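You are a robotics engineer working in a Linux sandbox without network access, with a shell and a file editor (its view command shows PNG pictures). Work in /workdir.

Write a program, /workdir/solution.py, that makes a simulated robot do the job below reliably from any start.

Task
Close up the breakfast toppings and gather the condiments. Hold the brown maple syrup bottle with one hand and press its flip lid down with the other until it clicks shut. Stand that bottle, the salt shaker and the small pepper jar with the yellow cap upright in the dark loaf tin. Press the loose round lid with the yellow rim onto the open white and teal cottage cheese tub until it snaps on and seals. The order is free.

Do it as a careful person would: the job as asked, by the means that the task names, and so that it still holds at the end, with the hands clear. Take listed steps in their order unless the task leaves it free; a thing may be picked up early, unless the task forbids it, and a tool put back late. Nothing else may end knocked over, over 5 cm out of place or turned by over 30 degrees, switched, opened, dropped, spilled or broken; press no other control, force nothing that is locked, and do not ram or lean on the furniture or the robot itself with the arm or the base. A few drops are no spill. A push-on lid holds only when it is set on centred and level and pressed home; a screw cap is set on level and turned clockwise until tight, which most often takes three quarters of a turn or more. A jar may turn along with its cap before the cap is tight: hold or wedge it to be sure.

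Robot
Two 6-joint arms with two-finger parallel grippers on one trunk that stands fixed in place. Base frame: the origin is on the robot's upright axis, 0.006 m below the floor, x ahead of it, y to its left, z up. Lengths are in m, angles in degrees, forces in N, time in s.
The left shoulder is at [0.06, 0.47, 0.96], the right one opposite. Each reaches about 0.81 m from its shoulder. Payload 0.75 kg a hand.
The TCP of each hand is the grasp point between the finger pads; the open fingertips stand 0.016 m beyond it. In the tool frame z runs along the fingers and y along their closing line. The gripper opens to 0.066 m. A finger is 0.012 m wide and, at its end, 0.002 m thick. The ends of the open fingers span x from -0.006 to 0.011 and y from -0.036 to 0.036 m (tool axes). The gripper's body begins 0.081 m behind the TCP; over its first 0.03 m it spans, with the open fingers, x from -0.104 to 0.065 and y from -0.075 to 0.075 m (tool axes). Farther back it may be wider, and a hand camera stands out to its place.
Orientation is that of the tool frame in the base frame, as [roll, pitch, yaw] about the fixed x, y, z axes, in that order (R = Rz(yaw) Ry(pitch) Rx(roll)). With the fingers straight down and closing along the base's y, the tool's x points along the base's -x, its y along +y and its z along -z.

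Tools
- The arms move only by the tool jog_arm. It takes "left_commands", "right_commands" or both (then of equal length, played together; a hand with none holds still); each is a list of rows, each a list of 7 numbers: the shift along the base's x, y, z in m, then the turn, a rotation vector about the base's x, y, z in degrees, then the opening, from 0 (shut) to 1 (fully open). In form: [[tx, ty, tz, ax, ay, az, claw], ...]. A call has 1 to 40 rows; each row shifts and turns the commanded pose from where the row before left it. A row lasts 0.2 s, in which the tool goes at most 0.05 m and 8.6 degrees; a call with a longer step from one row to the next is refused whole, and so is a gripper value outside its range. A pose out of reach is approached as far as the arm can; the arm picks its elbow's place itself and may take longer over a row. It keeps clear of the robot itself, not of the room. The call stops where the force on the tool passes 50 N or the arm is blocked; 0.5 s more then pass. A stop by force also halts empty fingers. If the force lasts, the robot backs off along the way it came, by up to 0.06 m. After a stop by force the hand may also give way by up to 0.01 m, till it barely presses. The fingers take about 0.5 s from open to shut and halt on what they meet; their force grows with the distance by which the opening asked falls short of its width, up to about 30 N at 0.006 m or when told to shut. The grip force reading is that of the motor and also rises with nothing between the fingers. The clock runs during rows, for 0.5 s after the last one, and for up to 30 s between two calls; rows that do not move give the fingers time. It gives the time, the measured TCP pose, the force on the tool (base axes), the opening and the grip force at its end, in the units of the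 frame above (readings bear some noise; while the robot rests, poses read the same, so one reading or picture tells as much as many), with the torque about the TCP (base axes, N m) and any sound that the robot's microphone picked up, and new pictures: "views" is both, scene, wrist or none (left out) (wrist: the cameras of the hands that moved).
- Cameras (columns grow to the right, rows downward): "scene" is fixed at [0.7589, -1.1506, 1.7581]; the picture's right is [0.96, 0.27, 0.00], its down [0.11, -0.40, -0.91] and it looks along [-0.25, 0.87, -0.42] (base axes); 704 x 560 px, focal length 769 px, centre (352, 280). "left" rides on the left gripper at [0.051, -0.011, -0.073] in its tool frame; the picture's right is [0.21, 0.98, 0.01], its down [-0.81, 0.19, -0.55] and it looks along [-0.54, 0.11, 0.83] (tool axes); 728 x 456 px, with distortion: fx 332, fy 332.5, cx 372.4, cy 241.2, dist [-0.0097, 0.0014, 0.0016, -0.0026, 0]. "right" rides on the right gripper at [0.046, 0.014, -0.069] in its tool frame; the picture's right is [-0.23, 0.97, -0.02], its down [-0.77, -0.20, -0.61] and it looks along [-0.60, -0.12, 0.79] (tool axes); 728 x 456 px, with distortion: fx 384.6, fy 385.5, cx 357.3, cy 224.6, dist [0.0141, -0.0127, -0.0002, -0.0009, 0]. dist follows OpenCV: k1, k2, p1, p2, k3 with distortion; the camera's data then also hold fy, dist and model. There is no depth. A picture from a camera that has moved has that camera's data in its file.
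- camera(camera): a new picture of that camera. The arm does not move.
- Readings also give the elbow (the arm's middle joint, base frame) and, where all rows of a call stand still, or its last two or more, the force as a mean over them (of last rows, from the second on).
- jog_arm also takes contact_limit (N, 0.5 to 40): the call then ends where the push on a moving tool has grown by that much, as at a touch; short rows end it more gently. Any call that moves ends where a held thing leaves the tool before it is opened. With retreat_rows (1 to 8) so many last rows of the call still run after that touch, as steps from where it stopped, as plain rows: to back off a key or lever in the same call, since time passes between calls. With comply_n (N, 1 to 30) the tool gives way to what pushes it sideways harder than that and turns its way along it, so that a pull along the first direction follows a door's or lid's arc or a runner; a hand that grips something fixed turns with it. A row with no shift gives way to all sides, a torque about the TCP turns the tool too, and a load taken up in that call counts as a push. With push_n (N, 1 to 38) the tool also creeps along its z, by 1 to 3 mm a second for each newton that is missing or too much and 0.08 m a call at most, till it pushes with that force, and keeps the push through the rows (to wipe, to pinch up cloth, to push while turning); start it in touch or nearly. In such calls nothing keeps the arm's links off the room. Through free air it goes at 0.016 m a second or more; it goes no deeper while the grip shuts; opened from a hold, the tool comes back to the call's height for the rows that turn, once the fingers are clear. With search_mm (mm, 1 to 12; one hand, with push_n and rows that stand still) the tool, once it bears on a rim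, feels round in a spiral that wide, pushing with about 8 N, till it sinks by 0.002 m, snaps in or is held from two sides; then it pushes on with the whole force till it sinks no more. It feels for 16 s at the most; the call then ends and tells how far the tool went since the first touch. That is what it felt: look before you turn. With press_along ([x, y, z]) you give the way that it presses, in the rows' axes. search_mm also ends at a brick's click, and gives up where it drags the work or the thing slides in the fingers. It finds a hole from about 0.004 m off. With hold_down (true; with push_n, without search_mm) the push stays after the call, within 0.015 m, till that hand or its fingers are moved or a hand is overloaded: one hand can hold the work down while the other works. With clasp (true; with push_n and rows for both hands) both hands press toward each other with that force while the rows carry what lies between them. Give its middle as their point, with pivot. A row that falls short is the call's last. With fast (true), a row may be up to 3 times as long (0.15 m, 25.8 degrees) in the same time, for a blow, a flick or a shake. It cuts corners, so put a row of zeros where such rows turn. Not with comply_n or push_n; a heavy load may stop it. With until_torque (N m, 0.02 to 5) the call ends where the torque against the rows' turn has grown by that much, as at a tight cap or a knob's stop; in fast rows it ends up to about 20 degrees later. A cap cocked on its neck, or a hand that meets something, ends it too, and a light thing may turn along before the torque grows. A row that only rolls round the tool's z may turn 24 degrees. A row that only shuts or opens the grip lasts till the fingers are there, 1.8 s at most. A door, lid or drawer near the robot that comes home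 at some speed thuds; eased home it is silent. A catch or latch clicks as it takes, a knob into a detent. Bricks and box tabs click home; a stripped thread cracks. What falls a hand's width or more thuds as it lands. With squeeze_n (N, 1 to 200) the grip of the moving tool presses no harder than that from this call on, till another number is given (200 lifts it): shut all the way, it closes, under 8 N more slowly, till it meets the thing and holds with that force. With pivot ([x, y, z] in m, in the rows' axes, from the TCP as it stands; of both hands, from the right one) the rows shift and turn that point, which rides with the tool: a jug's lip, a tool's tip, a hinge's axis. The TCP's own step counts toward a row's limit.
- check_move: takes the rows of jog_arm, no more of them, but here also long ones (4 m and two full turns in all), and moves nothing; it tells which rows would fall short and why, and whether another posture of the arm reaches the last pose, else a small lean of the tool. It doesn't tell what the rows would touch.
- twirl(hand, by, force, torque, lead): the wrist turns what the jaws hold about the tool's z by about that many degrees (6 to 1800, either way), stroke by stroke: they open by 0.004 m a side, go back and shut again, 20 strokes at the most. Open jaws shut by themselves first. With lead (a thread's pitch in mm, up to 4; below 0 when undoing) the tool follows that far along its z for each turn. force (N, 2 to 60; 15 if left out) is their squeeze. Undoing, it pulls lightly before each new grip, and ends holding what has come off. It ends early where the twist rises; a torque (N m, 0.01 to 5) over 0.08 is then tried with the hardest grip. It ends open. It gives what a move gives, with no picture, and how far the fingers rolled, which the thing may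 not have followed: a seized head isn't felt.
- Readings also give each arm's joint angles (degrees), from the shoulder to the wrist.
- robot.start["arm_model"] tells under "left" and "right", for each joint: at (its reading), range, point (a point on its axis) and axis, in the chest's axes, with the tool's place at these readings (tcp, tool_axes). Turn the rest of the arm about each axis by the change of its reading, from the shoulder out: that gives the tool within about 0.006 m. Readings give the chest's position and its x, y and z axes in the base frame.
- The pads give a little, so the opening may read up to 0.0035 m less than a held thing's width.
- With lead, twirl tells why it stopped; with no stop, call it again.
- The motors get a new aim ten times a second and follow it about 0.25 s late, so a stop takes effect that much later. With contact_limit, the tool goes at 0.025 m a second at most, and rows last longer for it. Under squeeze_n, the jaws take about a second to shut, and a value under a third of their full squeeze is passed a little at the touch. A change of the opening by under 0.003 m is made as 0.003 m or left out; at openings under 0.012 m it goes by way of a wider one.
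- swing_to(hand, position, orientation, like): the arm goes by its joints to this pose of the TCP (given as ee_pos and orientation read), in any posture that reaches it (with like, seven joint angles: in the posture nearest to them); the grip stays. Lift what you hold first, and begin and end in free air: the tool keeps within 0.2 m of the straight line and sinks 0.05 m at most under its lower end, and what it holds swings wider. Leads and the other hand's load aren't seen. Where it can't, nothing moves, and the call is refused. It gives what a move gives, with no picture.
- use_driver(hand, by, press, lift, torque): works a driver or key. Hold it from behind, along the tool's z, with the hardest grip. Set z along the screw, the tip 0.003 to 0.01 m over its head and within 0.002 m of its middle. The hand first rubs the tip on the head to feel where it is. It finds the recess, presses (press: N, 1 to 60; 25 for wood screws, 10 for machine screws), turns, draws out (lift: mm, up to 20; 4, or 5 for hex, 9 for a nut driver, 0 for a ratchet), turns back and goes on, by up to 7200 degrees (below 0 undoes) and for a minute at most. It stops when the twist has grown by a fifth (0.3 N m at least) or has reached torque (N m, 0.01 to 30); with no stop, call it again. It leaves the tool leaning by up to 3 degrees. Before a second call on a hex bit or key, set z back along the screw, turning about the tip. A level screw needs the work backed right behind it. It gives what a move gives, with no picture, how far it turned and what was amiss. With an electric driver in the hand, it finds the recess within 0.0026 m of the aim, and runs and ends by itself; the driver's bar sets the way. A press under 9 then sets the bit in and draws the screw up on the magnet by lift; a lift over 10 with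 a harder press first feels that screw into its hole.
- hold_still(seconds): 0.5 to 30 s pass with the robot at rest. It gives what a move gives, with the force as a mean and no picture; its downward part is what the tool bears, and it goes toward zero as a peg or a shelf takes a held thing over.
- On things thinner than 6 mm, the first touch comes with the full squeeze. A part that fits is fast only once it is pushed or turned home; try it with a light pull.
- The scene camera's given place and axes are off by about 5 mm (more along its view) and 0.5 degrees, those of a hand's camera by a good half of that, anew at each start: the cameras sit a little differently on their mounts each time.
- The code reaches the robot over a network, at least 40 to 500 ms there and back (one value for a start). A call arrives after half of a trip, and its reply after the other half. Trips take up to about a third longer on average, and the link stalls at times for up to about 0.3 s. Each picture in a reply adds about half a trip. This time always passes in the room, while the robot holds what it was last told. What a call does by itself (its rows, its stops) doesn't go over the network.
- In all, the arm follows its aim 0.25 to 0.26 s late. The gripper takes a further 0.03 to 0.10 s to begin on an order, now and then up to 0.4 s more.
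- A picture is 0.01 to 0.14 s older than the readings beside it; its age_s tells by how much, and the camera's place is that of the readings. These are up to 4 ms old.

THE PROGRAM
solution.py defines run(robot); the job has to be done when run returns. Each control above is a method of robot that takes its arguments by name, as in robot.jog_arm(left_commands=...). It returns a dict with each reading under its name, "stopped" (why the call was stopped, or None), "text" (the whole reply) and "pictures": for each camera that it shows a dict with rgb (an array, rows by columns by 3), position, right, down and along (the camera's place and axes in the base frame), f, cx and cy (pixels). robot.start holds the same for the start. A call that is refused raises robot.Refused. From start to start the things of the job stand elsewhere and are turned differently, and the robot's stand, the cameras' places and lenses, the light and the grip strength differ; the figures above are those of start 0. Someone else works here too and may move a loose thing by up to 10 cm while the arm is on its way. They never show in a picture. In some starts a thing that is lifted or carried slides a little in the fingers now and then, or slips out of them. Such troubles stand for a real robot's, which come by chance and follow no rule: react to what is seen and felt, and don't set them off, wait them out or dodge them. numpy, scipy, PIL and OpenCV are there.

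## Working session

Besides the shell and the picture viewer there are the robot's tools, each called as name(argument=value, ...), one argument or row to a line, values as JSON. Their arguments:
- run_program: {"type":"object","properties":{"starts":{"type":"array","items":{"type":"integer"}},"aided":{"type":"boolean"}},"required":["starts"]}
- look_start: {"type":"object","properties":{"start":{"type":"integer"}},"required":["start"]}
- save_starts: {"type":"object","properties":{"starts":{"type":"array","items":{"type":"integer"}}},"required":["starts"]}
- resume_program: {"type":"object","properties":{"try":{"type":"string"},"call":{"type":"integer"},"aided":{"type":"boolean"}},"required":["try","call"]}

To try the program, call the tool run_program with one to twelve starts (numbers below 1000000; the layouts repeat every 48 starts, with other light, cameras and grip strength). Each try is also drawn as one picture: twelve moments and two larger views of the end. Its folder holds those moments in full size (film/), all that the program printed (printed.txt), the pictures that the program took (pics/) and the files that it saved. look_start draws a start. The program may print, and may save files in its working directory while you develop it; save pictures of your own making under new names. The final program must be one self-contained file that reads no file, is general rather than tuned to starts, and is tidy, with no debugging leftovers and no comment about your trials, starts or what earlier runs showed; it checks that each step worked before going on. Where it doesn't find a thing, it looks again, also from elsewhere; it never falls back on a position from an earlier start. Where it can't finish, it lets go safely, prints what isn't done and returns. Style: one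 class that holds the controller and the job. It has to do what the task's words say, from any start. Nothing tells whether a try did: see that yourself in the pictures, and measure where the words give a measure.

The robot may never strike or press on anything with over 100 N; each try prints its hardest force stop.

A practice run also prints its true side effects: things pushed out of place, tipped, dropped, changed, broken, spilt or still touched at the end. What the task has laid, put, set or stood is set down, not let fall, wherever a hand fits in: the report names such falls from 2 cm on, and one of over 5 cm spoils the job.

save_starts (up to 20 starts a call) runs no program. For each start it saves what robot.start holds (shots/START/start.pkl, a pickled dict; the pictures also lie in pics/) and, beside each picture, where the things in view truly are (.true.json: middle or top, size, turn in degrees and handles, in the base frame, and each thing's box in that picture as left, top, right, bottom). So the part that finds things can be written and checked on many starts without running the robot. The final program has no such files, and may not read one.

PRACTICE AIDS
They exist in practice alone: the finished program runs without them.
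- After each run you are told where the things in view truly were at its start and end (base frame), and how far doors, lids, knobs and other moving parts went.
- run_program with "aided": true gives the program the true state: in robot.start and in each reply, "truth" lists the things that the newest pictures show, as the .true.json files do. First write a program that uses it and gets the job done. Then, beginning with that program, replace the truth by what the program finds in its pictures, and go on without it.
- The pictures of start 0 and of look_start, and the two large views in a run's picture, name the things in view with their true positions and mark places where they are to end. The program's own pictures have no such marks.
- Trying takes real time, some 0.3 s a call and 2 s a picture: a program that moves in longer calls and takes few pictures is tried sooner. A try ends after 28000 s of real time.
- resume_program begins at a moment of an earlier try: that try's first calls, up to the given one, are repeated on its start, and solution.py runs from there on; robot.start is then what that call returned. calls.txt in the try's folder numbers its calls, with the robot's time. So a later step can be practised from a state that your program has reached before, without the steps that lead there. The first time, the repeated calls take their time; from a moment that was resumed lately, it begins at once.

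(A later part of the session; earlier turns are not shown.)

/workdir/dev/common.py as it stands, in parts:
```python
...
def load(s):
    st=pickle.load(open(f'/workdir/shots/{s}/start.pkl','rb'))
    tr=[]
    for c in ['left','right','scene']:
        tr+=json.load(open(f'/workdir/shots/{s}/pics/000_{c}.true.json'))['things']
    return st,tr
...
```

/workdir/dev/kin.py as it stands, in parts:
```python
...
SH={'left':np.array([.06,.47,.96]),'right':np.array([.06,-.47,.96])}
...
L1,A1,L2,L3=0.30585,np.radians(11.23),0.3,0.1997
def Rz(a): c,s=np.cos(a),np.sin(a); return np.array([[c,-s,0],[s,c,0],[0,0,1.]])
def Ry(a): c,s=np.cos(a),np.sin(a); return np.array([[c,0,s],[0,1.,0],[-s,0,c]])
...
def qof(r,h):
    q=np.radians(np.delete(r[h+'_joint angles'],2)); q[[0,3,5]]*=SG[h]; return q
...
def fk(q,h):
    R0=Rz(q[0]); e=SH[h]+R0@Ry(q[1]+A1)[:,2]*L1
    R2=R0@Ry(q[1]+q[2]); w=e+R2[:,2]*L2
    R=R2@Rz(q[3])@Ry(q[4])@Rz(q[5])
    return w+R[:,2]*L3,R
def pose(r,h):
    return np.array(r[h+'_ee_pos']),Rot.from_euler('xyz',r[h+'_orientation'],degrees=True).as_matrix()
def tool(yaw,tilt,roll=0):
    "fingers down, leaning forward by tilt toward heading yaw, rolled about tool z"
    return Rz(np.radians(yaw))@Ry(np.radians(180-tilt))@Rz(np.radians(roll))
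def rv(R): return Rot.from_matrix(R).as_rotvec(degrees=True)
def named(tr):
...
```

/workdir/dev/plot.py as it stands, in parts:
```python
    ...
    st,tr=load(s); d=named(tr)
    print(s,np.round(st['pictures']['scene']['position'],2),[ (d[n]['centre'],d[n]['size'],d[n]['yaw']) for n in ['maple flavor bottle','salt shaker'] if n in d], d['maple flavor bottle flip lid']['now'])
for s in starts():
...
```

```bash
cd /workdir/runs/004_start1 && ls . pics film | head -70 | tr '\n' ' '; cut -c1-260 printed.txt | head -48; cat calls.txt | cut -c1-200; python3 -c "
import pickle
L=pickle.load(open('log.pkl','rb'))
for i,r in enumerate(L):
    print(i,[l for l in r['text'].split('\n') if not l.startswith(('left_','right_','chest','time'))], r.get('left_joint angles'), r.get('taken'))
"
```

```text
.: calls.txt film film.png log.pkl pics printed.txt solution.py  film: 00_0s.png 01_5s.png 02_5s.png 03_12s.png 04_17s.png 05_17s.png 06_24s.png 07_24s.png 08_33s.png 09_33s.png 10_33s.png 11_33s.png  pics: 000_left.json 000_left.png 000_right.json 000_right.png 000_scene.json 000_scene.png 001_left.json 001_left.png 001_right.json 001_right.png 002_left.json 002_left.png 002_right.json 002_right.png 003_left.json 003_left.png 003_right.json 003_right.png 005_left.json 005_left.png 005_right.json 005_right.png 006_left.json 006_left.png 006_right.json 006_right.png 007_left.json 007_left.png 007_right.json 007_right.png 009_left.json 009_left.png 009_right.json 009_right.png 010_left.json 010_left.png 010_right.json 010_right.png 012_left.json 012_left.png 012_right.json 012_right.png 013_left.json 013_left.png 013_right.json 013_right.png /workdir/runs/004_start1 ['Refused', 'start']
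1.6 2.5 left None err [-1.3 -0.1  0.6] [ 0.1 -0.3 -0.2] fk [-0.0134 -0.0321 -0.3015] [-0.   0.1 -0. ] [-9.2, 0.5, -14.2] 0.0
1.6 2.5 right None err [-1.6 -0.6  0. ] [ 0.1 -0.5 -0.2] fk [-0.3142  0.0544 -0.1612] [-0.   0.1  0.1] [-9.1, 1.1, -17.0] 0.0
time_s: 1.6
left_ee_pos: [0.2987, 0.4699, 1.2406]
left_orientation: [179.9, 0.3, 179.8]
left_contact_force: [-9.2, 0.5, -14.2]
left_mean force: [-8.67, -0.15, -12.99]
left_moment: [-0.04, -0.31, -0.03]
left_width: 0.0
left_grasp_force: 20.7
left_joint angles: [0.1, -12.4, 0.0, 66.9, -0.1, 125.3, -0.2]
left_elbow: [0.054, 0.47, 1.266]
right_ee_pos: [0.2984, -0.4706, 1.24]
right_orientation: [179.9, 0.5, 179.8]
right_contact_force: [-9.1, 1.1, -17.0]
right_mean force: [-9.59, 1.07, -14.35]
right_moment: [0.0, -0.35, -0.01]
right_width: 0.0
right_grasp_force: 21.6
right_joint angles: [-0.2, -12.7, 0.0, 67.3, 0.1, 125.0, 0.0]
right_elbow: [0.0519, -0.4698, 1.266]
left joints allow a turn about the tool's z of: [170.0, -170.0]
right joints allow a turn about the tool's z of: [170.0, -170.0]
chest position: [0.0, -0.0001, 0.9599]
chest axes: [[1.0, 0.0, 0.0], [0.0, 1.0, 0.0], [0.0, 0.0, 1.0]]
head pan, tilt: [-0.5, 42.8]
dict_keys(['stopped', 'text', 'time_s', 'left_ee_pos', 'left_orientation', 'left_contact_force', 'left_mean force', 'left_moment', 'left_width', 'left_grasp_force', 'left_joint angles', 'left_elbow', 'right_ee_pos', 'right_orientation', 'right_contact_force', 
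3.3 2.7 left None err [ 0.6 51.1 -1.1] [-0.1 -0.6  4.6] fk [-0.3904 -0.1361 -0.0278] [-0.   0.1 -0. ] [-10.0, 8.0, -14.8] 0.0
3.3 2.7 right None err [ -1.2 -38.4  -3. ] [ 0.  -0.4 -3.6] fk [-0.2757 -0.3033 -0.086 ] [-0.1  0.1  0. ] [-10.4, -8.3, -16.1] 0.0
5.0 2.2 left None err [ 0.2 50.  -1.5] [-0.2 -0.6  4.5] fk [ 0.2315 -0.1696 -0.1391] [0.  0.1 0. ] [-3.6, 2.7, -2.4] 0.0657
5.0 2.2 right None err [ -0.4 -36.7  -3. ] [ 0.  -0.4 -3.5] fk [ 0.1328 -0.0601 -0.0591] [ 0.   0.1 -0. ] [-3.2, -2.8, -4.9] 0.0657
6.9 2.7 left None err [ 3.1 42.6 -7.7] [ 0.6 -0.1  4.4] fk [-0.44    0.1729  0.1318] [ 0.   0.1 -0.1] [8.4, -12.8, 15.6] 0.0
6.9 2.7 right None err [  2.5 -30.4  -5.2] [-0.9  0.5 -3.2] fk [-0.0659 -0.4309  0.476 ] [ 0.1 -0.1 -0.1] [7.3, 7.5, 8.9] 0.0
8.8 3.2 left None err [-19.7  43.   -2.1] [-1.1 -0.5  7.6] fk [-0.1938 -0.1619  0.1094] [ 0.   0.  -0.1] [-11.2, 4.8, -12.5] 0.0
8.8 3.2 right None err [-33.1 -27.3  -1.7] [ 0.4  0.2 -8.5] fk [-0.2119  0.1856  0.3787] [-0. -0. -0.] [-16.5, -7.7, -18.5] 0.0
11.6 3.5 left None err [-17.3  43.2  -5.9] [-1.7  0.6  7.4] fk [-0.1041  0.1096  0.3048] [-0.  -0.  -0.1] [5.8, -3.6, 9.7] 0.0
11.6 3.5 right None err [-27.  -24.6 -13.8] [ 0.9  1.7 -8.4] fk [ 0.4612 -0.1738 -0.2897] [-0.1  0.   0. ] [21.1, 12.0, 21.3] 0.0
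15.7 4.3 left None err [-17.7  43.2  -8.2] [0.  0.4 7.1] fk [ 0.2928  0.0231 -0.3447] [ 0.   0.2 -0.1] [7.0, -3.3, 8.7] 0.0
15.7 4.3 right None err [-33.2 -28.7  -4.7] [-0.1  0.7 -8.3] fk [ 0.247  -0.1687 -0.0529] [-0.   0.1  0. ] [-3.9, -3.1, -4.9] 0.0
16.6 1.8 left None err [  34.9 -161.8  -18.3] [ -0.9 -19.6  26.3] fk [-0.2091  0.3088  0.0724] [ 0.   0.1 -0. ] [20.1, -9.8, 17.9] 0.0
16.6 1.8 right None err [ 18.8 177.  -14.3] [  0.6 -19.6 -27.4] fk [ 0.0789 -0.0939  0.3026] [ 0.  -0.1  0.1] [20.6, 10.7, 20.0] 0.0
18.9 2.9 left None err [  30.5 -160.4  -15.2] [-15.6 -19.9  20.3] fk [-0.2957 -0.431   0.5787] [-0.1 -0.  -0.1] [12.4, -6.3, 11.7] 0.0
18.9 3.0 right None err [ 15.9 175.5 -12.4] [ 16.1 -19.4 -21.2] fk [ 0.2196 -0.1966 -0.2237] [-0.1  0.1  0. ] [12.6, 7.5, 12.4] 0.0
24.4 6.1 left None err [  25.2 -155.8   -6.6] [-15.9  23.8  35.7] fk [ 0.3849 -0.3536 -0.283 ] [ 0.1  0.  -0.1] [-17.3, 7.1, -18.9] 0.0
24.4 6.1 right None err [ 10.8 171.8  -5.7] [ 12.4  23.  -31.2] fk [ 0.3525 -0.1271 -0.295 ] [-0.1 -0.  -0. ] [-17.3, -10.3, -22.8] 0.0
25.9 2.4 left None err [ 25.  -87.7  -9.7] [-12.   36.4  41.1] fk [0.1349 0.4136 0.1033] [0.1 0.1 0. ] [-5.4, 4.7, -4.8] 0.0
25.9 2.4 right None err [10.2 80.5 -5.1] [  8.1  36.  -40.8] fk [ 0.3794 -0.3801 -0.4783] [-0.1 -0.  -0. ] [-6.8, -7.1, -8.0] 0.0
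1 1.6 s jog_arm
2 3.3 s jog_arm
3 5.0 s jog_arm
4 6.9 s jog_arm
5 8.8 s jog_arm
6 11.6 s jog_arm
7 15.7 s jog_arm
8 16.6 s jog_arm
9 18.9 s jog_arm
10 24.4 s jog_arm
11 25.9 s jog_arm
12 26.9 s jog_arm
13 28.1 s jog_arm
14 32.6 s jog_arm
15 32.8 s camera
0 ['head pan, tilt: [-0.5, 42.8]'] [0.1, -19.4, 0.0, 90.9, -0.1, 108.9, -0.2] None
1 ["left joints allow a turn about the tool's z of: [170.0, -170.0]", "right joints allow a turn about the tool's z of: [170.0, -170.0]", 'head pan, tilt: [-0.5, 42.8]'] [0.1, -12.4, 0.0, 66.9, -0.1, 125.3, -0.2] None
2 ['left hand out of reach, approached as far as the arm can: row 5 (row 5: joint 5 at its end (1 is at the shoulder); short by 0.012 m and 1.0 degrees)', "left joints allow a turn about the tool's z of: [190.0, -150.0]", "right joints allow a turn about the tool's z of: [0.0, 0.0]", 'head pan, tilt: [-0.5, 42.8]'] [35.3, -1.9, 0.0, 55.8, -0.3, 125.6, 19.7] None
3 ["left joints allow a turn about the tool's z of: [190.0, -150.0]", "right joints allow a turn about the tool's z of: [0.0, 0.0]", 'head pan, tilt: [-0.5, 42.8]'] [35.4, -1.8, 0.0, 55.8, -0.2, 125.5, 19.8] None
4 ["left joints allow a turn about the tool's z of: [230.0, -120.0]", "right joints allow a turn about the tool's z of: [120.0, -230.0]", 'head pan, tilt: [-0.5, 42.8]'] [55.7, -5.6, 0.0, 62.3, -10.2, 118.4, 54.7] None
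5 ['left hand out of reach, approached as far as the arm can: row 6 (row 6: joint 5 at its end (1 is at the shoulder); short by 0.019 m and 3.0 degrees)', 'right hand out of reach, approached as far as the arm can: row 6 (row 6: joint 5 at its end (1 is at the shoulder); short by 0.035 m and 5.0 degrees)', "left joints allow a turn about the tool's z of: [170.0, -170.0]", "right joints allow a turn about the tool's z of: [160.0, -180.0]", 'head pan, tilt: [-0.5, 42.8]'] [25.5, 21.4, 0.0, 22.4, 0.2, 125.3, 3.2] None
6 ["left joints allow a turn about the tool's z of: [120.0, -220.0]", "right joints allow a turn about the tool's z of: [210.0, -130.0]", 'head pan, tilt: [-0.5, 42.8]'] [24.7, 21.9, 0.0, 22.4, 1.7, 125.4, -46.7] None
7 ["left joints allow a turn about the tool's z of: [0.0, 0.0]", "right joints allow a turn about the tool's z of: [0.0, 0.0]", 'head pan, tilt: [-0.5, 42.8]'] [25.5, 22.1, 0.0, 22.7, -0.3, 125.7, 52.3] None
8 ['left hand out of reach, approached as far as the arm can: row 1 (row 1: joint 5 at its end (1 is at the shoulder); short by 0.018 m and 3.0 degrees)', 'right hand out of reach, approached as far as the arm can: row 1 (row 1: joint 5 at its end (1 is at the shoulder); short by 0.018 m and 3.0 degrees)', "left joints allow a turn about the tool's z of: [220.0, -120.0]", "right joints allow a turn about the tool's z of: [120.0, -220.0]", 'head pan, tilt: [-0.5, 42.8]'] [23.0, 21.4, 0.0, 26.1, 0.8, 126.2, 49.3] None
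9 ["left joints allow a turn about the tool's z of: [230.0, -120.0]", "right joints allow a turn about the tool's z of: [110.0, -230.0]", 'head pan, tilt: [-0.5, 42.8]'] [31.9, -10.7, 0.0, 79.2, -17.9, 74.3, 54.9] None
10 ['left hand out of reach, approached as far as the arm can: row 24 (row 24: joint 5 at its end (1 is at the shoulder); short by 0.002 m and 7.0 degrees)', "left joints allow a turn about the tool's z of: [60.0, -280.0]", "right joints allow a turn about the tool's z of: [0.0, 0.0]", 'head pan, tilt: [-0.5, 42.8]'] [22.6, 18.9, 0.0, 27.6, 1.3, 125.9, -108.3] None
11 ['right hand out of reach, approached as far as the arm can: row 3 (row 3: joint 5 at its end (1 is at the shoulder); short by 0.024 m and 4.0 degrees)', "left joints allow a turn about the tool's z of: [0.0, 0.0]", "right joints allow a turn about the tool's z of: [290.0, -60.0]", 'head pan, tilt: [-0.5, 42.8]'] [35.7, 27.5, 0.0, 14.3, -1.4, 122.1, -112.2] None
12 ['left hand out of reach, approached as far as the arm can: row 1 (row 1: joint 5 at its end (1 is at the shoulder); short by 0.03 m and 5.0 degrees)', "left joints allow a turn about the tool's z of: [60.0, -280.0]", "right joints allow a turn about the tool's z of: [290.0, -60.0]", 'head pan, tilt: [-0.5, 42.8]'] [36.2, 27.1, 0.0, 16.8, -1.5, 120.3, -112.5] None
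13 ['left hand out of reach, approached as far as the arm can: row 1 (row 1: the arm is stretched; short by 0.005 m and 3.0 degrees)', "left joints allow a turn about the tool's z of: [60.0, -280.0]", "right joints allow a turn about the tool's z of: [280.0, -60.0]", 'head pan, tilt: [-0.5, 42.8]'] [35.6, 27.4, 0.0, 14.0, 0.1, 122.6, -109.8] None
14 ["left joints allow a turn about the tool's z of: [160.0, -180.0]", "right joints allow a turn about the tool's z of: [180.0, -160.0]", 'head pan, tilt: [-0.5, 42.8]'] [17.1, -7.1, 0.0, 63.8, 2.6, 120.8, -11.4] None
15 ['taken'] None 
```

View /workdir/runs/004_start1/film.png

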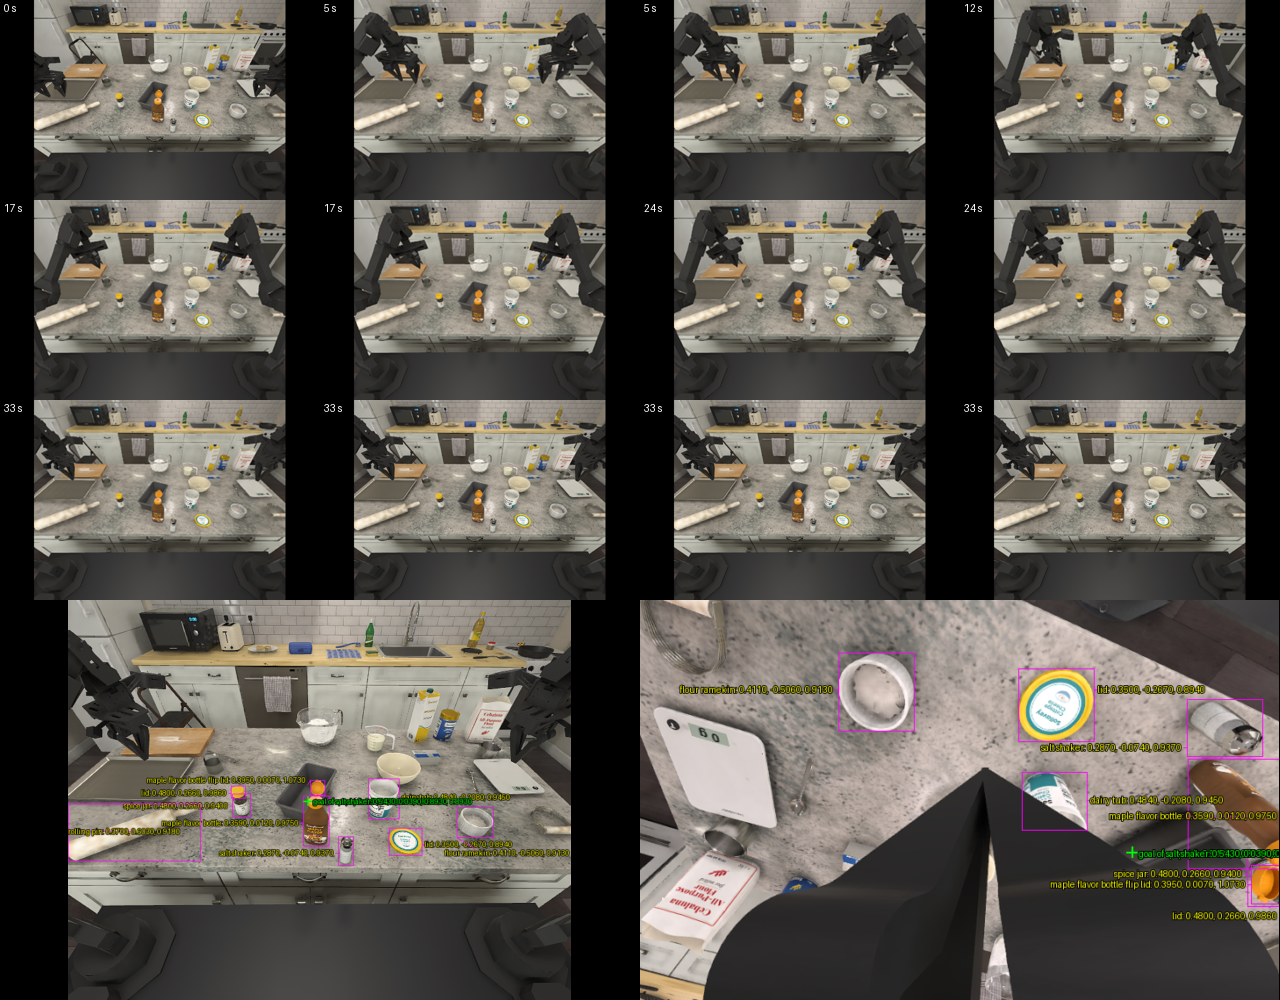

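```bash
cd /workdir && cat >> dev/kin.py <<'EOF'
LIM=np.radians([[-170,170],[-100,68],[5,174],[-170,170],[-101,123],[-170,170]])
def wrap(a): return (a+np.pi)%(2*np.pi)-np.pi
def ik(p,R,h,near=None):
    w=p-R[:,2]*L3-SH[h]; d=np.linalg.norm(w)
    c=(d*d-L1*L1-L2*L2)/(2*L1*L2)
    if abs(c)>1: return None
    b=np.arccos(c); q0=np.arctan2(w[1],w[0])
    a=np.arctan2(np.hypot(w[0],w[1]),w[2])-np.arctan2(L2*np.sin(b),L1+L2*c)
    q1,q2=a-A1,b+A1
    M=(Rz(q0)@Ry(q1+q2)).T@R
    q4=np.arccos(np.clip(M[2,2],-1,1)); q3=np.arctan2(M[1,2],M[0,2]); q5=np.arctan2(M[2,1],-M[2,0])
    S=[np.array([q0,q1,q2,q3,q4,q5]),np.array([q0,q1,q2,wrap(q3+np.pi),-q4,wrap(q5+np.pi)])]
    if near is not None: S=[min(S,key=lambda q:np.abs(q-near).sum())]
    S=[q for q in S if (q>LIM[:,0]).all() and (q<LIM[:,1]).all() and b>.2]
    return S[0] if S else None
class Rig:
    def __init__(s,robot):
        s.robot=robot; s.r=robot.start; s.log=[s.r]
        s.q={h:qof(s.r,h) for h in SH}; s.cmd={h:pose(s.r,h) for h in SH}; s.g={h:min(1,s.r[h+'_width']/.066) for h in SH}
        s.truth=named(s.r.get('truth',[]))
    def note(s,r,hs):
        s.r=r; r['cmd']=dict(s.cmd); s.log.append(r); s.truth.update(named(r.get('truth') or []))
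        for h in hs:
            p,R=pose(r,h)
            print(len(s.log)-1,r['time_s'],h,r['stopped'],p,'err',((p-s.cmd[h][0])*1e3).round(1),rv(R@s.cmd[h][1].T).round(1),'F',r[h+'_contact_force'],'w',r[h+'_width'],r[h+'_grasp_force'])
        x=[l for l in r['text'].split('\n') if not l.startswith(('left_','right_','chest','time','head pan')) and 'joints allow' not in l]
        if x: print('   ',x)
        return r
    def play(s,paths,still=0,**kw):
        n=max(len(P) for P in paths.values()); rows={}
        for h,P in paths.items():
            out=[]
            for p,R in P:
                out.append([*(p-s.cmd[h][0]),*rv(R@s.cmd[h][1].T),s.g[h]]); s.cmd[h]=(p,R)
            out+=[[0]*6+[s.g[h]]]*(n+still-len(out)); rows[h]=[[float(x) for x in o] for o in out]
        n+=still
        for i in range(0,n,40):
            k=dict(kw)
            if i+40<n: k.pop('views',None)
            r=s.robot.jog_arm(**{h+'_commands':rows[h][i:i+40] for h in rows},**k)
            if r['stopped']: break
        return s.note(r,paths)
    def joints(s,T,**kw):
        n=1
        while True:
            P={h:[fk(s.q[h]+(q-s.q[h])*t,h) for t in np.linspace(0,1,n+1)] for h,q in T.items()}
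            if all(np.linalg.norm(a[0]-b[0])<.042 and np.linalg.norm(rv(a[1]@b[1].T))<7.5 for L in P.values() for a,b in zip(L,L[1:])): break
            n+=1
        s.q.update(T)
        return s.play({h:L[1:] for h,L in P.items()},**kw)
    def goto(s,h,p,R,**kw):
        q=ik(np.array(p),R,h); assert q is not None,(p,)
        return s.joints({h:q},**kw)
    def line(s,h,p,R=None,step=.02,**kw):
        p0,R0=s.cmd[h]; p=np.array(p); R=R0 if R is None else R; w=rv(R@R0.T)
        n=int(np.ceil(max(1,np.linalg.norm(p-p0)/step,np.linalg.norm(w)/6)))
        P=[(p0+(p-p0)*t,Rot.from_rotvec(w*t,degrees=True).as_matrix()@R0) for t in np.linspace(0,1,n+1)[1:]]
        q=ik(p,R,h,s.q[h]); assert q is not None,(p,)
        s.q[h]=q
        return s.play({h:P},**kw)
    def grip(s,h,g,n=3,**kw):
        s.g[h]=g; return s.play({h:[]},still=n,**kw)
    def save(s):
        import pickle; pickle.dump(s.log,open('log.pkl','wb'))
EOF
cat > solution.py <<'EOF'
import sys,os,pickle,time
sys.path.insert(0,'/workdir/dev')
from kin import *
np.set_printoptions(precision=4,suppress=True,linewidth=160)
def run(robot):
    g=Rig(robot); z0=g.truth['dairy tub']['foot_top_z'][0]
    def both(x,y,z,yaw,tilt,roll=0):
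        T={'left':ik(np.array([x,y,z0+z]),tool(yaw,tilt,roll),'left'),'right':ik(np.array([x,-y,z0+z]),tool(-yaw,tilt,-roll),'right')}
        if T['left'] is None: print('no ik',x,y,z,yaw,tilt,roll); return
        g.joints(T,still=2,views='wrist')
    both(.3,.4,.3,0,0)
    for i in range(3): g.grip('left',1)
    both(.3,.25,.29,-30,5)
    both(.25,.17,.29,0,10)
    both(.33,.17,.29,-45,20,0)
    both(.45,.25,.29,-30,20)
    both(.45,.25,.29,-30,20,50)
    both(.45,.25,.29,-30,20,-50)
    both(.3,.47,.27,0,-10)
    both(.5,.4,.27,0,20)
    both(.5,.4,.29,0,30,160)
    both(.5,.3,.29,-25,45,160)
    both(.35,.25,.3,-35,60,160)
    both(.35,.2,.3,-45,80,160)
    both(.6,.25,.28,-25,50,160)
    both(.4,.3,.29,-25,20,90)
    both(.3,.4,.3,0,0)
    g.log.append(robot.camera(camera='scene'))
    g.save()
EOF
```

```text
(no output)
```

run_program(
  starts=[1,18,6],
  aided=true,
)

```text
start 1: the program ran to its end; ended at 66 s after 22 calls; force stops 0; side effects: none; picture: runs/005_start1/film.png
truly, at the start (base frame, m): maple flavor bottle middle [0.359, 0.012, 0.975], turned -98.0 degrees; maple flavor bottle flip lid middle [0.395, 0.007, 1.073], turned to 137.3 degrees (shut 0.0, open 150.0); spice jar middle [0.48, 0.266, 0.94], turned -63.0 degrees; salt shaker middle [0.287, -0.074, 0.937], turned 20.0 degrees; dairy tub middle [0.484, -0.208, 0.945], turned -16.0 degrees; flour ramekin middle [0.411, -0.506, 0.913], turned -67.0 degrees; rolling pin middle [0.37, 0.603, 0.918], turned -58.0 degrees; lid middle [0.48, 0.266, 0.986], turned -63.0 degrees; lid middle [0.35, -0.267, 0.894], turned -95.0 degrees; pastry blender middle [0.428, -0.773, 0.902], turned -91.0 degrees
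truly, at the end (base frame, m): maple flavor bottle middle [0.359, 0.012, 0.975], turned -98.0 degrees; maple flavor bottle flip lid middle [0.395, 0.007, 1.073], turned to 137.3 degrees (shut 0.0, open 150.0); spice jar middle [0.48, 0.266, 0.94], turned -63.0 degrees; salt shaker middle [0.287, -0.074, 0.937], turned 20.0 degrees; dairy tub middle [0.484, -0.208, 0.945], turned -16.0 degrees; lid middle [0.48, 0.266, 0.986], turned -63.0 degrees; flour ramekin middle [0.411, -0.506, 0.913], turned -67.0 degrees; lid middle [0.35, -0.267, 0.894], turned -95.0 degrees; rolling pin middle [0.37, 0.603, 0.918], turned -58.0 degrees
truly, parts that move: maple flavor bottle flip lid turns from 0 (shut) to 150 (open) degrees: 137.3 at the start, 137.3 to 137.3 on the way, 137.3 at the end; island right drawer slides from 0 (shut) to 413 (open) mm: 0 at the start, 0 to 0 on the way, 0 at the end
87 0.2492 1.1765] err [-1.3 -0.8 -2.5] [-0.2  0.5 -0.3] F [-14.9, 8.1, -13.5] w 0.0659 0.0
9 16.2 right None [ 0.449  -0.2499  1.1764] err [-1.   0.1 -2.6] [ 0.3  0.7 -0.2] F [-10.4, -6.1, -9.4] w 0.0659 0.0
10 20.1 left None [0.4506 0.2499 1.1776] err [ 0.6 -0.1 -1.4] [ 0.5 -0.2  0.1] F [4.3, -1.2, 7.3] w 0.0659 0.1
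10 20.1 right None [ 0.4493 -0.2496  1.176 ] err [-0.7  0.4 -3. ] [-0.7  0.2 -0. ] F [-14.8, -8.6, -14.4] w 0.0659 0.3
11 22.9 left None [0.3059 0.4687 1.1556] err [ 5.9 -1.3 -3.4] [-0.   0.5  0.1] F [14.1, -0.6, 8.0] w 0.0659 0.0
11 22.9 right None [ 0.3062 -0.4691  1.1561] err [ 6.2  0.9 -2.9] [-0.1  0.4 -0.4] F [12.3, 0.5, 7.6] w 0.0659 0.0
12 25.1 left None [0.4973 0.4006 1.1555] err [-2.7  0.6 -3.5] [ 0.1  0.5 -0.2] F [-14.6, 3.3, -9.4] w 0.0659 0.1
12 25.1 right None [ 0.4977 -0.4012  1.1559] err [-2.3 -1.2 -3.1] [-0.4  0.6  0.2] F [-16.2, -3.1, -11.3] w 0.0659 0.1
13 30.7 left None [0.5059 0.3994 1.1655] err [  5.9  -0.6 -13.5] [ 0.2  2.9 -0. ] F [18.3, -2.8, 10.7] w 0.0659 0.0
13 30.7 right None [ 0.5061 -0.3989  1.1658] err [  6.1   1.1 -13.2] [ 0.   2.8 -0.2] F [12.4, 2.1, 5.0] w 0.0659 0.0
14 32.8 left None [0.5054 0.2985 1.1639] err [  5.4  -1.5 -15.1] [ 0.9  2.9 -0.1] F [14.5, -5.9, 8.4] w 0.0659 0.1
14 32.8 right None [ 0.5049 -0.2992  1.1653] err [  4.9   0.8 -13.7] [-1.   2.9 -0.3] F [14.0, 4.6, 8.1] w 0.0659 0.1
15 34.9 left None [0.3529 0.2475 1.1809] err [ 2.9 -2.5 -8.1] [1.1 2.  0. ] F [8.9, -5.8, 7.3] w 0.0659 0.0
15 34.9 right None [ 0.352  -0.2465  1.1835] err [ 2.   3.5 -5.5] [-1.   2.   0.2] F [7.6, 6.8, 9.1] w 0.0659 0.0
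16 46.4 left None [0.3482 0.1988 1.1901] err [-1.8 -1.2  1.1] [ 0.5  0.7 -0.6] F [0.7, 0.7, 5.4] w 0.0659 0.0
16 46.4 right None [ 0.3491 -0.1989  1.1889] err [-0.9  1.1 -0.1] [-0.6  0.9  0.4] F [1.3, 0.0, 0.5] w 0.0659 0.1
17 57.8 left None [0.5976 0.2484 1.1643] err [-2.4 -1.6 -4.7] [ 0.5  1.6 -0.4] F [-13.5, 4.3, -4.2] w 0.0659 0.1
17 57.8 right None [ 0.5986 -0.2486  1.1626] err [-1.4  1.4 -6.4] [-0.3  1.8  0. ] F [-19.1, -6.9, -11.6] w 0.0659 0.0
18 61.1 left None [0.4055 0.2972 1.169 ] err [  5.5  -2.8 -10. ] [ 0.4  1.9 -0.2] F [12.8, -4.6, 6.7] w 0.0659 0.1
18 61.1 right None [ 0.4055 -0.2974  1.1703] err [ 5.5  2.6 -8.7] [-0.1  1.6  0.6] F [14.8, 6.4, 10.3] w 0.0659 0.1
19 65.4 left None [0.3055 0.3968 1.1845] err [ 5.5 -3.2 -4.5] [ 0.5  0.7 -0.3] F [11.5, -4.4, 9.3] w 0.0659 0.0
19 65.4 right None [ 0.3054 -0.3974  1.1856] err [ 5.4  2.6 -3.4] [-0.3  0.3  0.3] F [10.8, 2.9, 6.8] w 0.0659 0.0

start 18: the program ran to its end; ended at 68 s after 22 calls; force stops 0; side effects: none; picture: runs/005_start18/film.png
truly, at the start (base frame, m): maple flavor bottle middle [0.38, 0.012, 0.909], turned -64.0 degrees; maple flavor bottle flip lid middle [0.407, 0.026, 1.004], turned to 121.6 degrees (shut 0.0, open 150.0); loaf tin top [0.595, 0.176, 0.833], turned -180.0 degrees; spice jar middle [0.399, 0.178, 0.877], turned -26.0 degrees; salt shaker middle [0.288, 0.022, 0.869], turned 100.0 degrees; dairy tub middle [0.549, -0.162, 0.882], turned 37.0 degrees; lid middle [0.399, 0.178, 0.92], turned -26.0 degrees; lid middle [0.367, -0.176, 0.834], turned -130.0 degrees; loaf tin middle [0.595, 0.176, 0.863], turned -180.0 degrees
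truly, at the end (base frame, m): maple flavor bottle middle [0.38, 0.012, 0.909], turned -64.0 degrees; maple flavor bottle flip lid middle [0.407, 0.026, 1.004], turned to 121.6 degrees (shut 0.0, open 150.0); loaf tin top [0.595, 0.176, 0.833], turned -180.0 degrees; spice jar middle [0.399, 0.178, 0.877], turned -26.0 degrees; salt shaker middle [0.288, 0.022, 0.869], turned 100.0 degrees; dairy tub middle [0.549, -0.162, 0.882], turned 37.0 degrees; lid middle [0.399, 0.178, 0.92], turned -26.0 degrees; flour ramekin middle [0.342, -0.551, 0.851], turned -145.0 degrees; rolling pin middle [0.37, 0.64, 0.858], turned -76.0 degrees; cereal bowl middle [0.552, -0.33, 0.863], turned -129.0 degrees; lid middle [0.367, -0.176, 0.834], turned -130.0 degrees; pastry blender middle [0.42, -0.705, 0.841], turned -89.0 degrees; biscuit ring middle [0.65, 0.424, 0.865], turned -10.0 degrees
truly, parts that move: maple flavor bottle flip lid turns from 0 (shut) to 150 (open) degrees: 121.6 at the start, 121.6 to 121.6 on the way, 121.6 at the end; island right drawer slides from 0 (shut) to 385 (open) mm: 0 at the start, 0 to 0 on the way, 0 at the end
 0.7 0.3] F [-14.7, -6.6, -11.9] w 0.066 0.1
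9 18.1 left None [0.4481 0.2525 1.1207] err [-1.9  2.5  1.7] [-0.4  1.7  0.1] F [-14.8, 8.6, -11.6] w 0.066 0.0
9 18.1 right None [ 0.4482 -0.252   1.1217] err [-1.8 -2.   2.7] [0.4 1.8 0.1] F [-12.0, -7.1, -9.5] w 0.066 0.2
10 22.1 left None [0.4521 0.2509 1.1137] err [ 2.1  0.9 -5.3] [ 0.1  0.7 -0.1] F [10.5, -4.0, 5.7] w 0.066 0.0
10 22.1 right None [ 0.4528 -0.2508  1.1137] err [ 2.8 -0.8 -5.3] [-0.3  0.6  0.1] F [10.0, 5.6, 4.5] w 0.066 0.1
11 24.8 left None [0.3039 0.4697 1.1011] err [ 3.9 -0.3  2.1] [-0.9  0.6  0.3] F [14.3, -0.3, 5.1] w 0.066 0.0
11 24.8 right None [ 0.3037 -0.4711  1.1026] err [ 3.7 -1.1  3.6] [ 1.1  0.6 -0.3] F [12.6, 1.2, 6.4] w 0.066 0.0
12 27.2 left None [0.4959 0.4019 1.0994] err [-4.1  1.9  0.4] [-0.9  0.7 -0.4] F [-14.5, 3.4, -7.5] w 0.066 0.0
12 27.2 right None [ 0.4953 -0.4058  1.0994] err [-4.7 -5.8  0.4] [1.  0.7 0.4] F [-15.3, -3.6, -8.1] w 0.066 0.0
13 32.8 left None [0.5035 0.4011 1.1109] err [ 3.5  1.1 -8.1] [0.9 3.1 0.5] F [17.5, -2.7, 8.6] w 0.066 0.1
13 32.8 right None [ 0.5035 -0.4024  1.1131] err [ 3.5 -2.4 -5.9] [-0.9  3.2 -0.7] F [16.6, 2.7, 7.6] w 0.066 0.1
14 35.0 left None [0.5045 0.3018 1.1103] err [ 4.5  1.8 -8.7] [1.5 2.7 0.8] F [16.0, -5.1, 6.8] w 0.066 0.0
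14 35.0 right None [ 0.5031 -0.3029  1.1112] err [ 3.1 -2.9 -7.8] [-1.9  2.7 -1. ] F [15.5, 4.8, 6.5] w 0.066 0.1
15 36.9 left None [0.3544 0.2493 1.1286] err [ 4.4 -0.7 -0.4] [1.7 1.9 0.7] F [9.5, -6.8, 7.5] w 0.066 0.1
15 36.9 right None [ 0.3503 -0.2508  1.1302] err [ 0.3 -0.8  1.2] [-1.8  1.9 -0.8] F [10.0, 5.8, 7.5] w 0.066 0.0
16 48.4 left None [0.3484 0.2013 1.137 ] err [-1.6  1.3  8. ] [0.5 0.2 0.2] F [-0.7, -2.5, 3.5] w 0.066 0.2
16 48.4 right None [ 0.3485 -0.2025  1.1382] err [-1.5 -2.5  9.2] [-1.   0.7 -0.7] F [-2.4, 4.5, 5.6] w 0.066 0.0
17 59.9 left None [0.5976 0.2537 1.107 ] err [-2.4  3.7 -2. ] [1.1 1.7 0.6] F [-17.2, 7.5, -8.2] w 0.066 0.0
17 59.9 right None [ 0.5972 -0.2505  1.1084] err [-2.8 -0.5 -0.6] [-0.8  2.  -0.4] F [-17.6, -5.2, -9.3] w 0.066 0.0
18 63.2 left None [0.4052 0.2995 1.1156] err [ 5.2 -0.5 -3.4] [ 0.6  2.4 -0.2] F [15.3, -5.7, 7.0] w 0.066 0.1
18 63.2 right None [ 0.4038 -0.301   1.1164] err [ 3.8 -1.  -2.6] [-0.8  2.6  0.3] F [12.3, 6.3, 4.3] w 0.066 0.0
19 67.8 left None [0.3046 0.4    1.1306] err [4.6 0.  1.6] [-0.7  0.3 -0.3] F [11.7, -3.7, 7.2] w 0.066 0.1
19 67.8 right None [ 0.3038 -0.3992  1.1329] err [3.8 0.8 3.9] [0.8 0.4 0.4] F [10.1, 3.9, 5.7] w 0.066 0.1

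start 6: the program ran to its end; ended at 52 s after 20 calls; force stops 0; side effects: none; picture: runs/005_start6/film.png
truly, at the start (base frame, m): maple flavor bottle middle [0.372, 0.163, 0.998], turned -84.0 degrees; maple flavor bottle flip lid middle [0.404, 0.167, 1.103], turned to 115.8 degrees (shut 0.0, open 150.0); spice jar middle [0.461, -0.031, 0.963], turned 51.0 degrees; salt shaker middle [0.446, 0.223, 0.953], turned -54.0 degrees; dairy tub middle [0.586, -0.138, 0.968], turned -178.0 degrees; flour ramekin middle [0.484, -0.484, 0.934], turned -72.0 degrees; pastry blender middle [0.476, -0.721, 0.925], turned -92.0 degrees; rolling pin middle [0.536, 0.695, 0.938], turned -81.0 degrees; lid middle [0.444, -0.179, 0.915], turned -93.0 degrees; cereal bowl middle [0.637, -0.35, 0.945], turned -95.0 degrees; teaspoon middle [0.604, -0.587, 0.917], turned -5.0 degrees
truly, at the end (base frame, m): maple flavor bottle middle [0.372, 0.163, 0.998], turned -84.0 degrees; maple flavor bottle flip lid middle [0.404, 0.167, 1.103], turned to 115.8 degrees (shut 0.0, open 150.0); loaf tin top [0.602, 0.196, 0.915], turned -108.0 degrees; spice jar middle [0.461, -0.031, 0.963], turned 51.0 degrees; salt shaker middle [0.446, 0.223, 0.953], turned -54.0 degrees; dairy tub middle [0.586, -0.138, 0.968], turned -178.0 degrees
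truly, parts that move: maple flavor bottle flip lid turns from 0 (shut) to 150 (open) degrees: 115.8 at the start, 115.8 to 115.8 on the way, 115.8 at the end; island right drawer slides from 0 (shut) to 420 (open) mm: 0 at the start, 0 to 0 on the way, 0 at the end
 0.1
13 35.9 right None [ 0.507  -0.3997  1.1866] err [  7.    0.3 -13.4] [-0.1  3.2 -0.1] F [9.5, 1.4, 2.6] w 0.0661 0.0
14 38.4 left None [0.5083 0.299  1.185 ] err [  8.3  -1.  -15. ] [1.1 2.9 0.4] F [16.2, -4.8, 10.3] w 0.0661 0.1
14 38.4 right None [ 0.5068 -0.2984  1.1868] err [  6.8   1.6 -13.2] [-0.8  3.  -0. ] F [16.4, 5.5, 11.4] w 0.0661 0.0
15 41.0 left None [0.3554 0.2484 1.2023] err [ 5.4 -1.6 -7.7] [1.1 1.9 0.1] F [9.4, -6.3, 9.6] w 0.0661 0.0
15 41.0 right None [ 0.3536 -0.2474  1.2034] err [ 3.6  2.6 -6.6] [-1.2  2.1  0.1] F [9.6, 5.0, 9.9] w 0.0661 0.1
16 44.8 left None [0.3691 0.2113 1.264 ] err [19.1 11.3 54. ] [-7.8 -8.5  5.7] F [5.3, -8.5, 4.3] w 0.0661 0.1
16 44.8 right None [ 0.3709 -0.2108  1.2639] err [ 20.9 -10.8  53.9] [ 7.6 -8.6 -5.6] F [9.5, 6.1, 3.2] w 0.0661 0.1
    ["left hand out of reach, approached as far as the arm can: row 12 (row 12: the arm can't take that pose from this posture; short by 0.005 m and 1.0 degrees)", "right hand out of reach, approached as far as the arm can: row 12 (row 12: the arm can't take that pose from this posture; short by 0.006 m and 2.0 degrees)"]
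17 46.2 left None [0.3701 0.2122 1.2655] err [-229.9  -37.8   75.5] [-22.2 -35.4 -13.8] F [-6.5, 1.3, -2.7] w 0.0661 0.0
17 46.2 right None [ 0.3714 -0.2112  1.2635] err [-228.6   38.8   73.5] [ 21.8 -35.3  13.6] F [-2.2, 1.1, -1.1] w 0.0661 0.1
    ["left hand out of reach, approached as far as the arm can: row 1 (row 1: the arm can't take that pose from this posture; short by 0.025 m and 4.0 degrees)", "right hand out of reach, approached as far as the arm can: row 1 (row 1: the arm can't take that pose from this posture; short by 0.027 m and 4.0 degrees)"]
18 50.0 left None [0.1687 0.2627 1.2834] err [-231.3  -37.3   83.4] [ 20.3 -39.8   7.3] F [4.3, 7.4, -10.3] w 0.0661 0.1
18 50.0 right None [ 0.1684 -0.2632  1.2828] err [-231.6   36.8   82.8] [-20.8 -40.   -7. ] F [5.4, -9.5, -11.7] w 0.0661 0.1
19 51.4 left None [0.1667 0.2645 1.283 ] err [-133.3 -135.5   73. ] [  64.8  -22.1 -100.7] F [1.0, 7.6, -9.9] w 0.0661 0.0
19 51.4 right None [ 0.1667 -0.2652  1.2823] err [-133.3  134.8   72.3] [-64.9 -21.8 101. ] F [1.1, -9.5, -11.4] w 0.0661 0.0
    ['left hand out of reach, approached as far as the arm can: row 1 (row 1: joint 5 at its end (1 is at the shoulder); short by 0.007 m and 5.0 degrees)', 'right hand out of reach, approached as far as the arm can: row 1 (row 1: joint 5 at its end (1 is at the shoulder); short by 0.007 m and 5.0 degrees)']
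```

```bash
cd /workdir/dev && cat > mont.py <<'EOF'
import sys,pickle,cv2,numpy as np
def mont(ims,cols,out='/tmp/m.png',scale=1.):
    ims=[cv2.resize(i,None,fx=scale,fy=scale,interpolation=cv2.INTER_AREA if scale<1 else cv2.INTER_CUBIC) for i in ims]
    ims=[np.dstack([i]*3) if i.ndim==2 else i for i in ims]
    H=max(i.shape[0] for i in ims); W=max(i.shape[1] for i in ims)
    rows=(len(ims)+cols-1)//cols; M=np.zeros((rows*H,cols*W,3),np.uint8)
    for k,i in enumerate(ims): M[k//cols*H:k//cols*H+i.shape[0],k%cols*W:k%cols*W+i.shape[1]]=i
    cv2.imwrite(out,M[:,:,::-1])
if __name__=='__main__':
    L=pickle.load(open(f'/workdir/runs/{sys.argv[1]}/log.pkl','rb')); cams=sys.argv[2].split(','); a,b=int(sys.argv[3]),int(sys.argv[4])
    ims=[]
    for i,r in enumerate(L):
        for c in cams:
            if a<=i<=b and c in r.get('pictures',{}):
                im=np.ascontiguousarray(r['pictures'][c]['rgb']).copy(); cv2.putText(im,f'{i}{c[0]}',(5,30),0,1,(255,0,0),2); ims.append(im)
    mont(ims,int(sys.argv[5]),scale=float(sys.argv[6]))
EOF
python3 mont.py 005_start1 left,right 5 17 5 0.5
```

```text
(no output)
```

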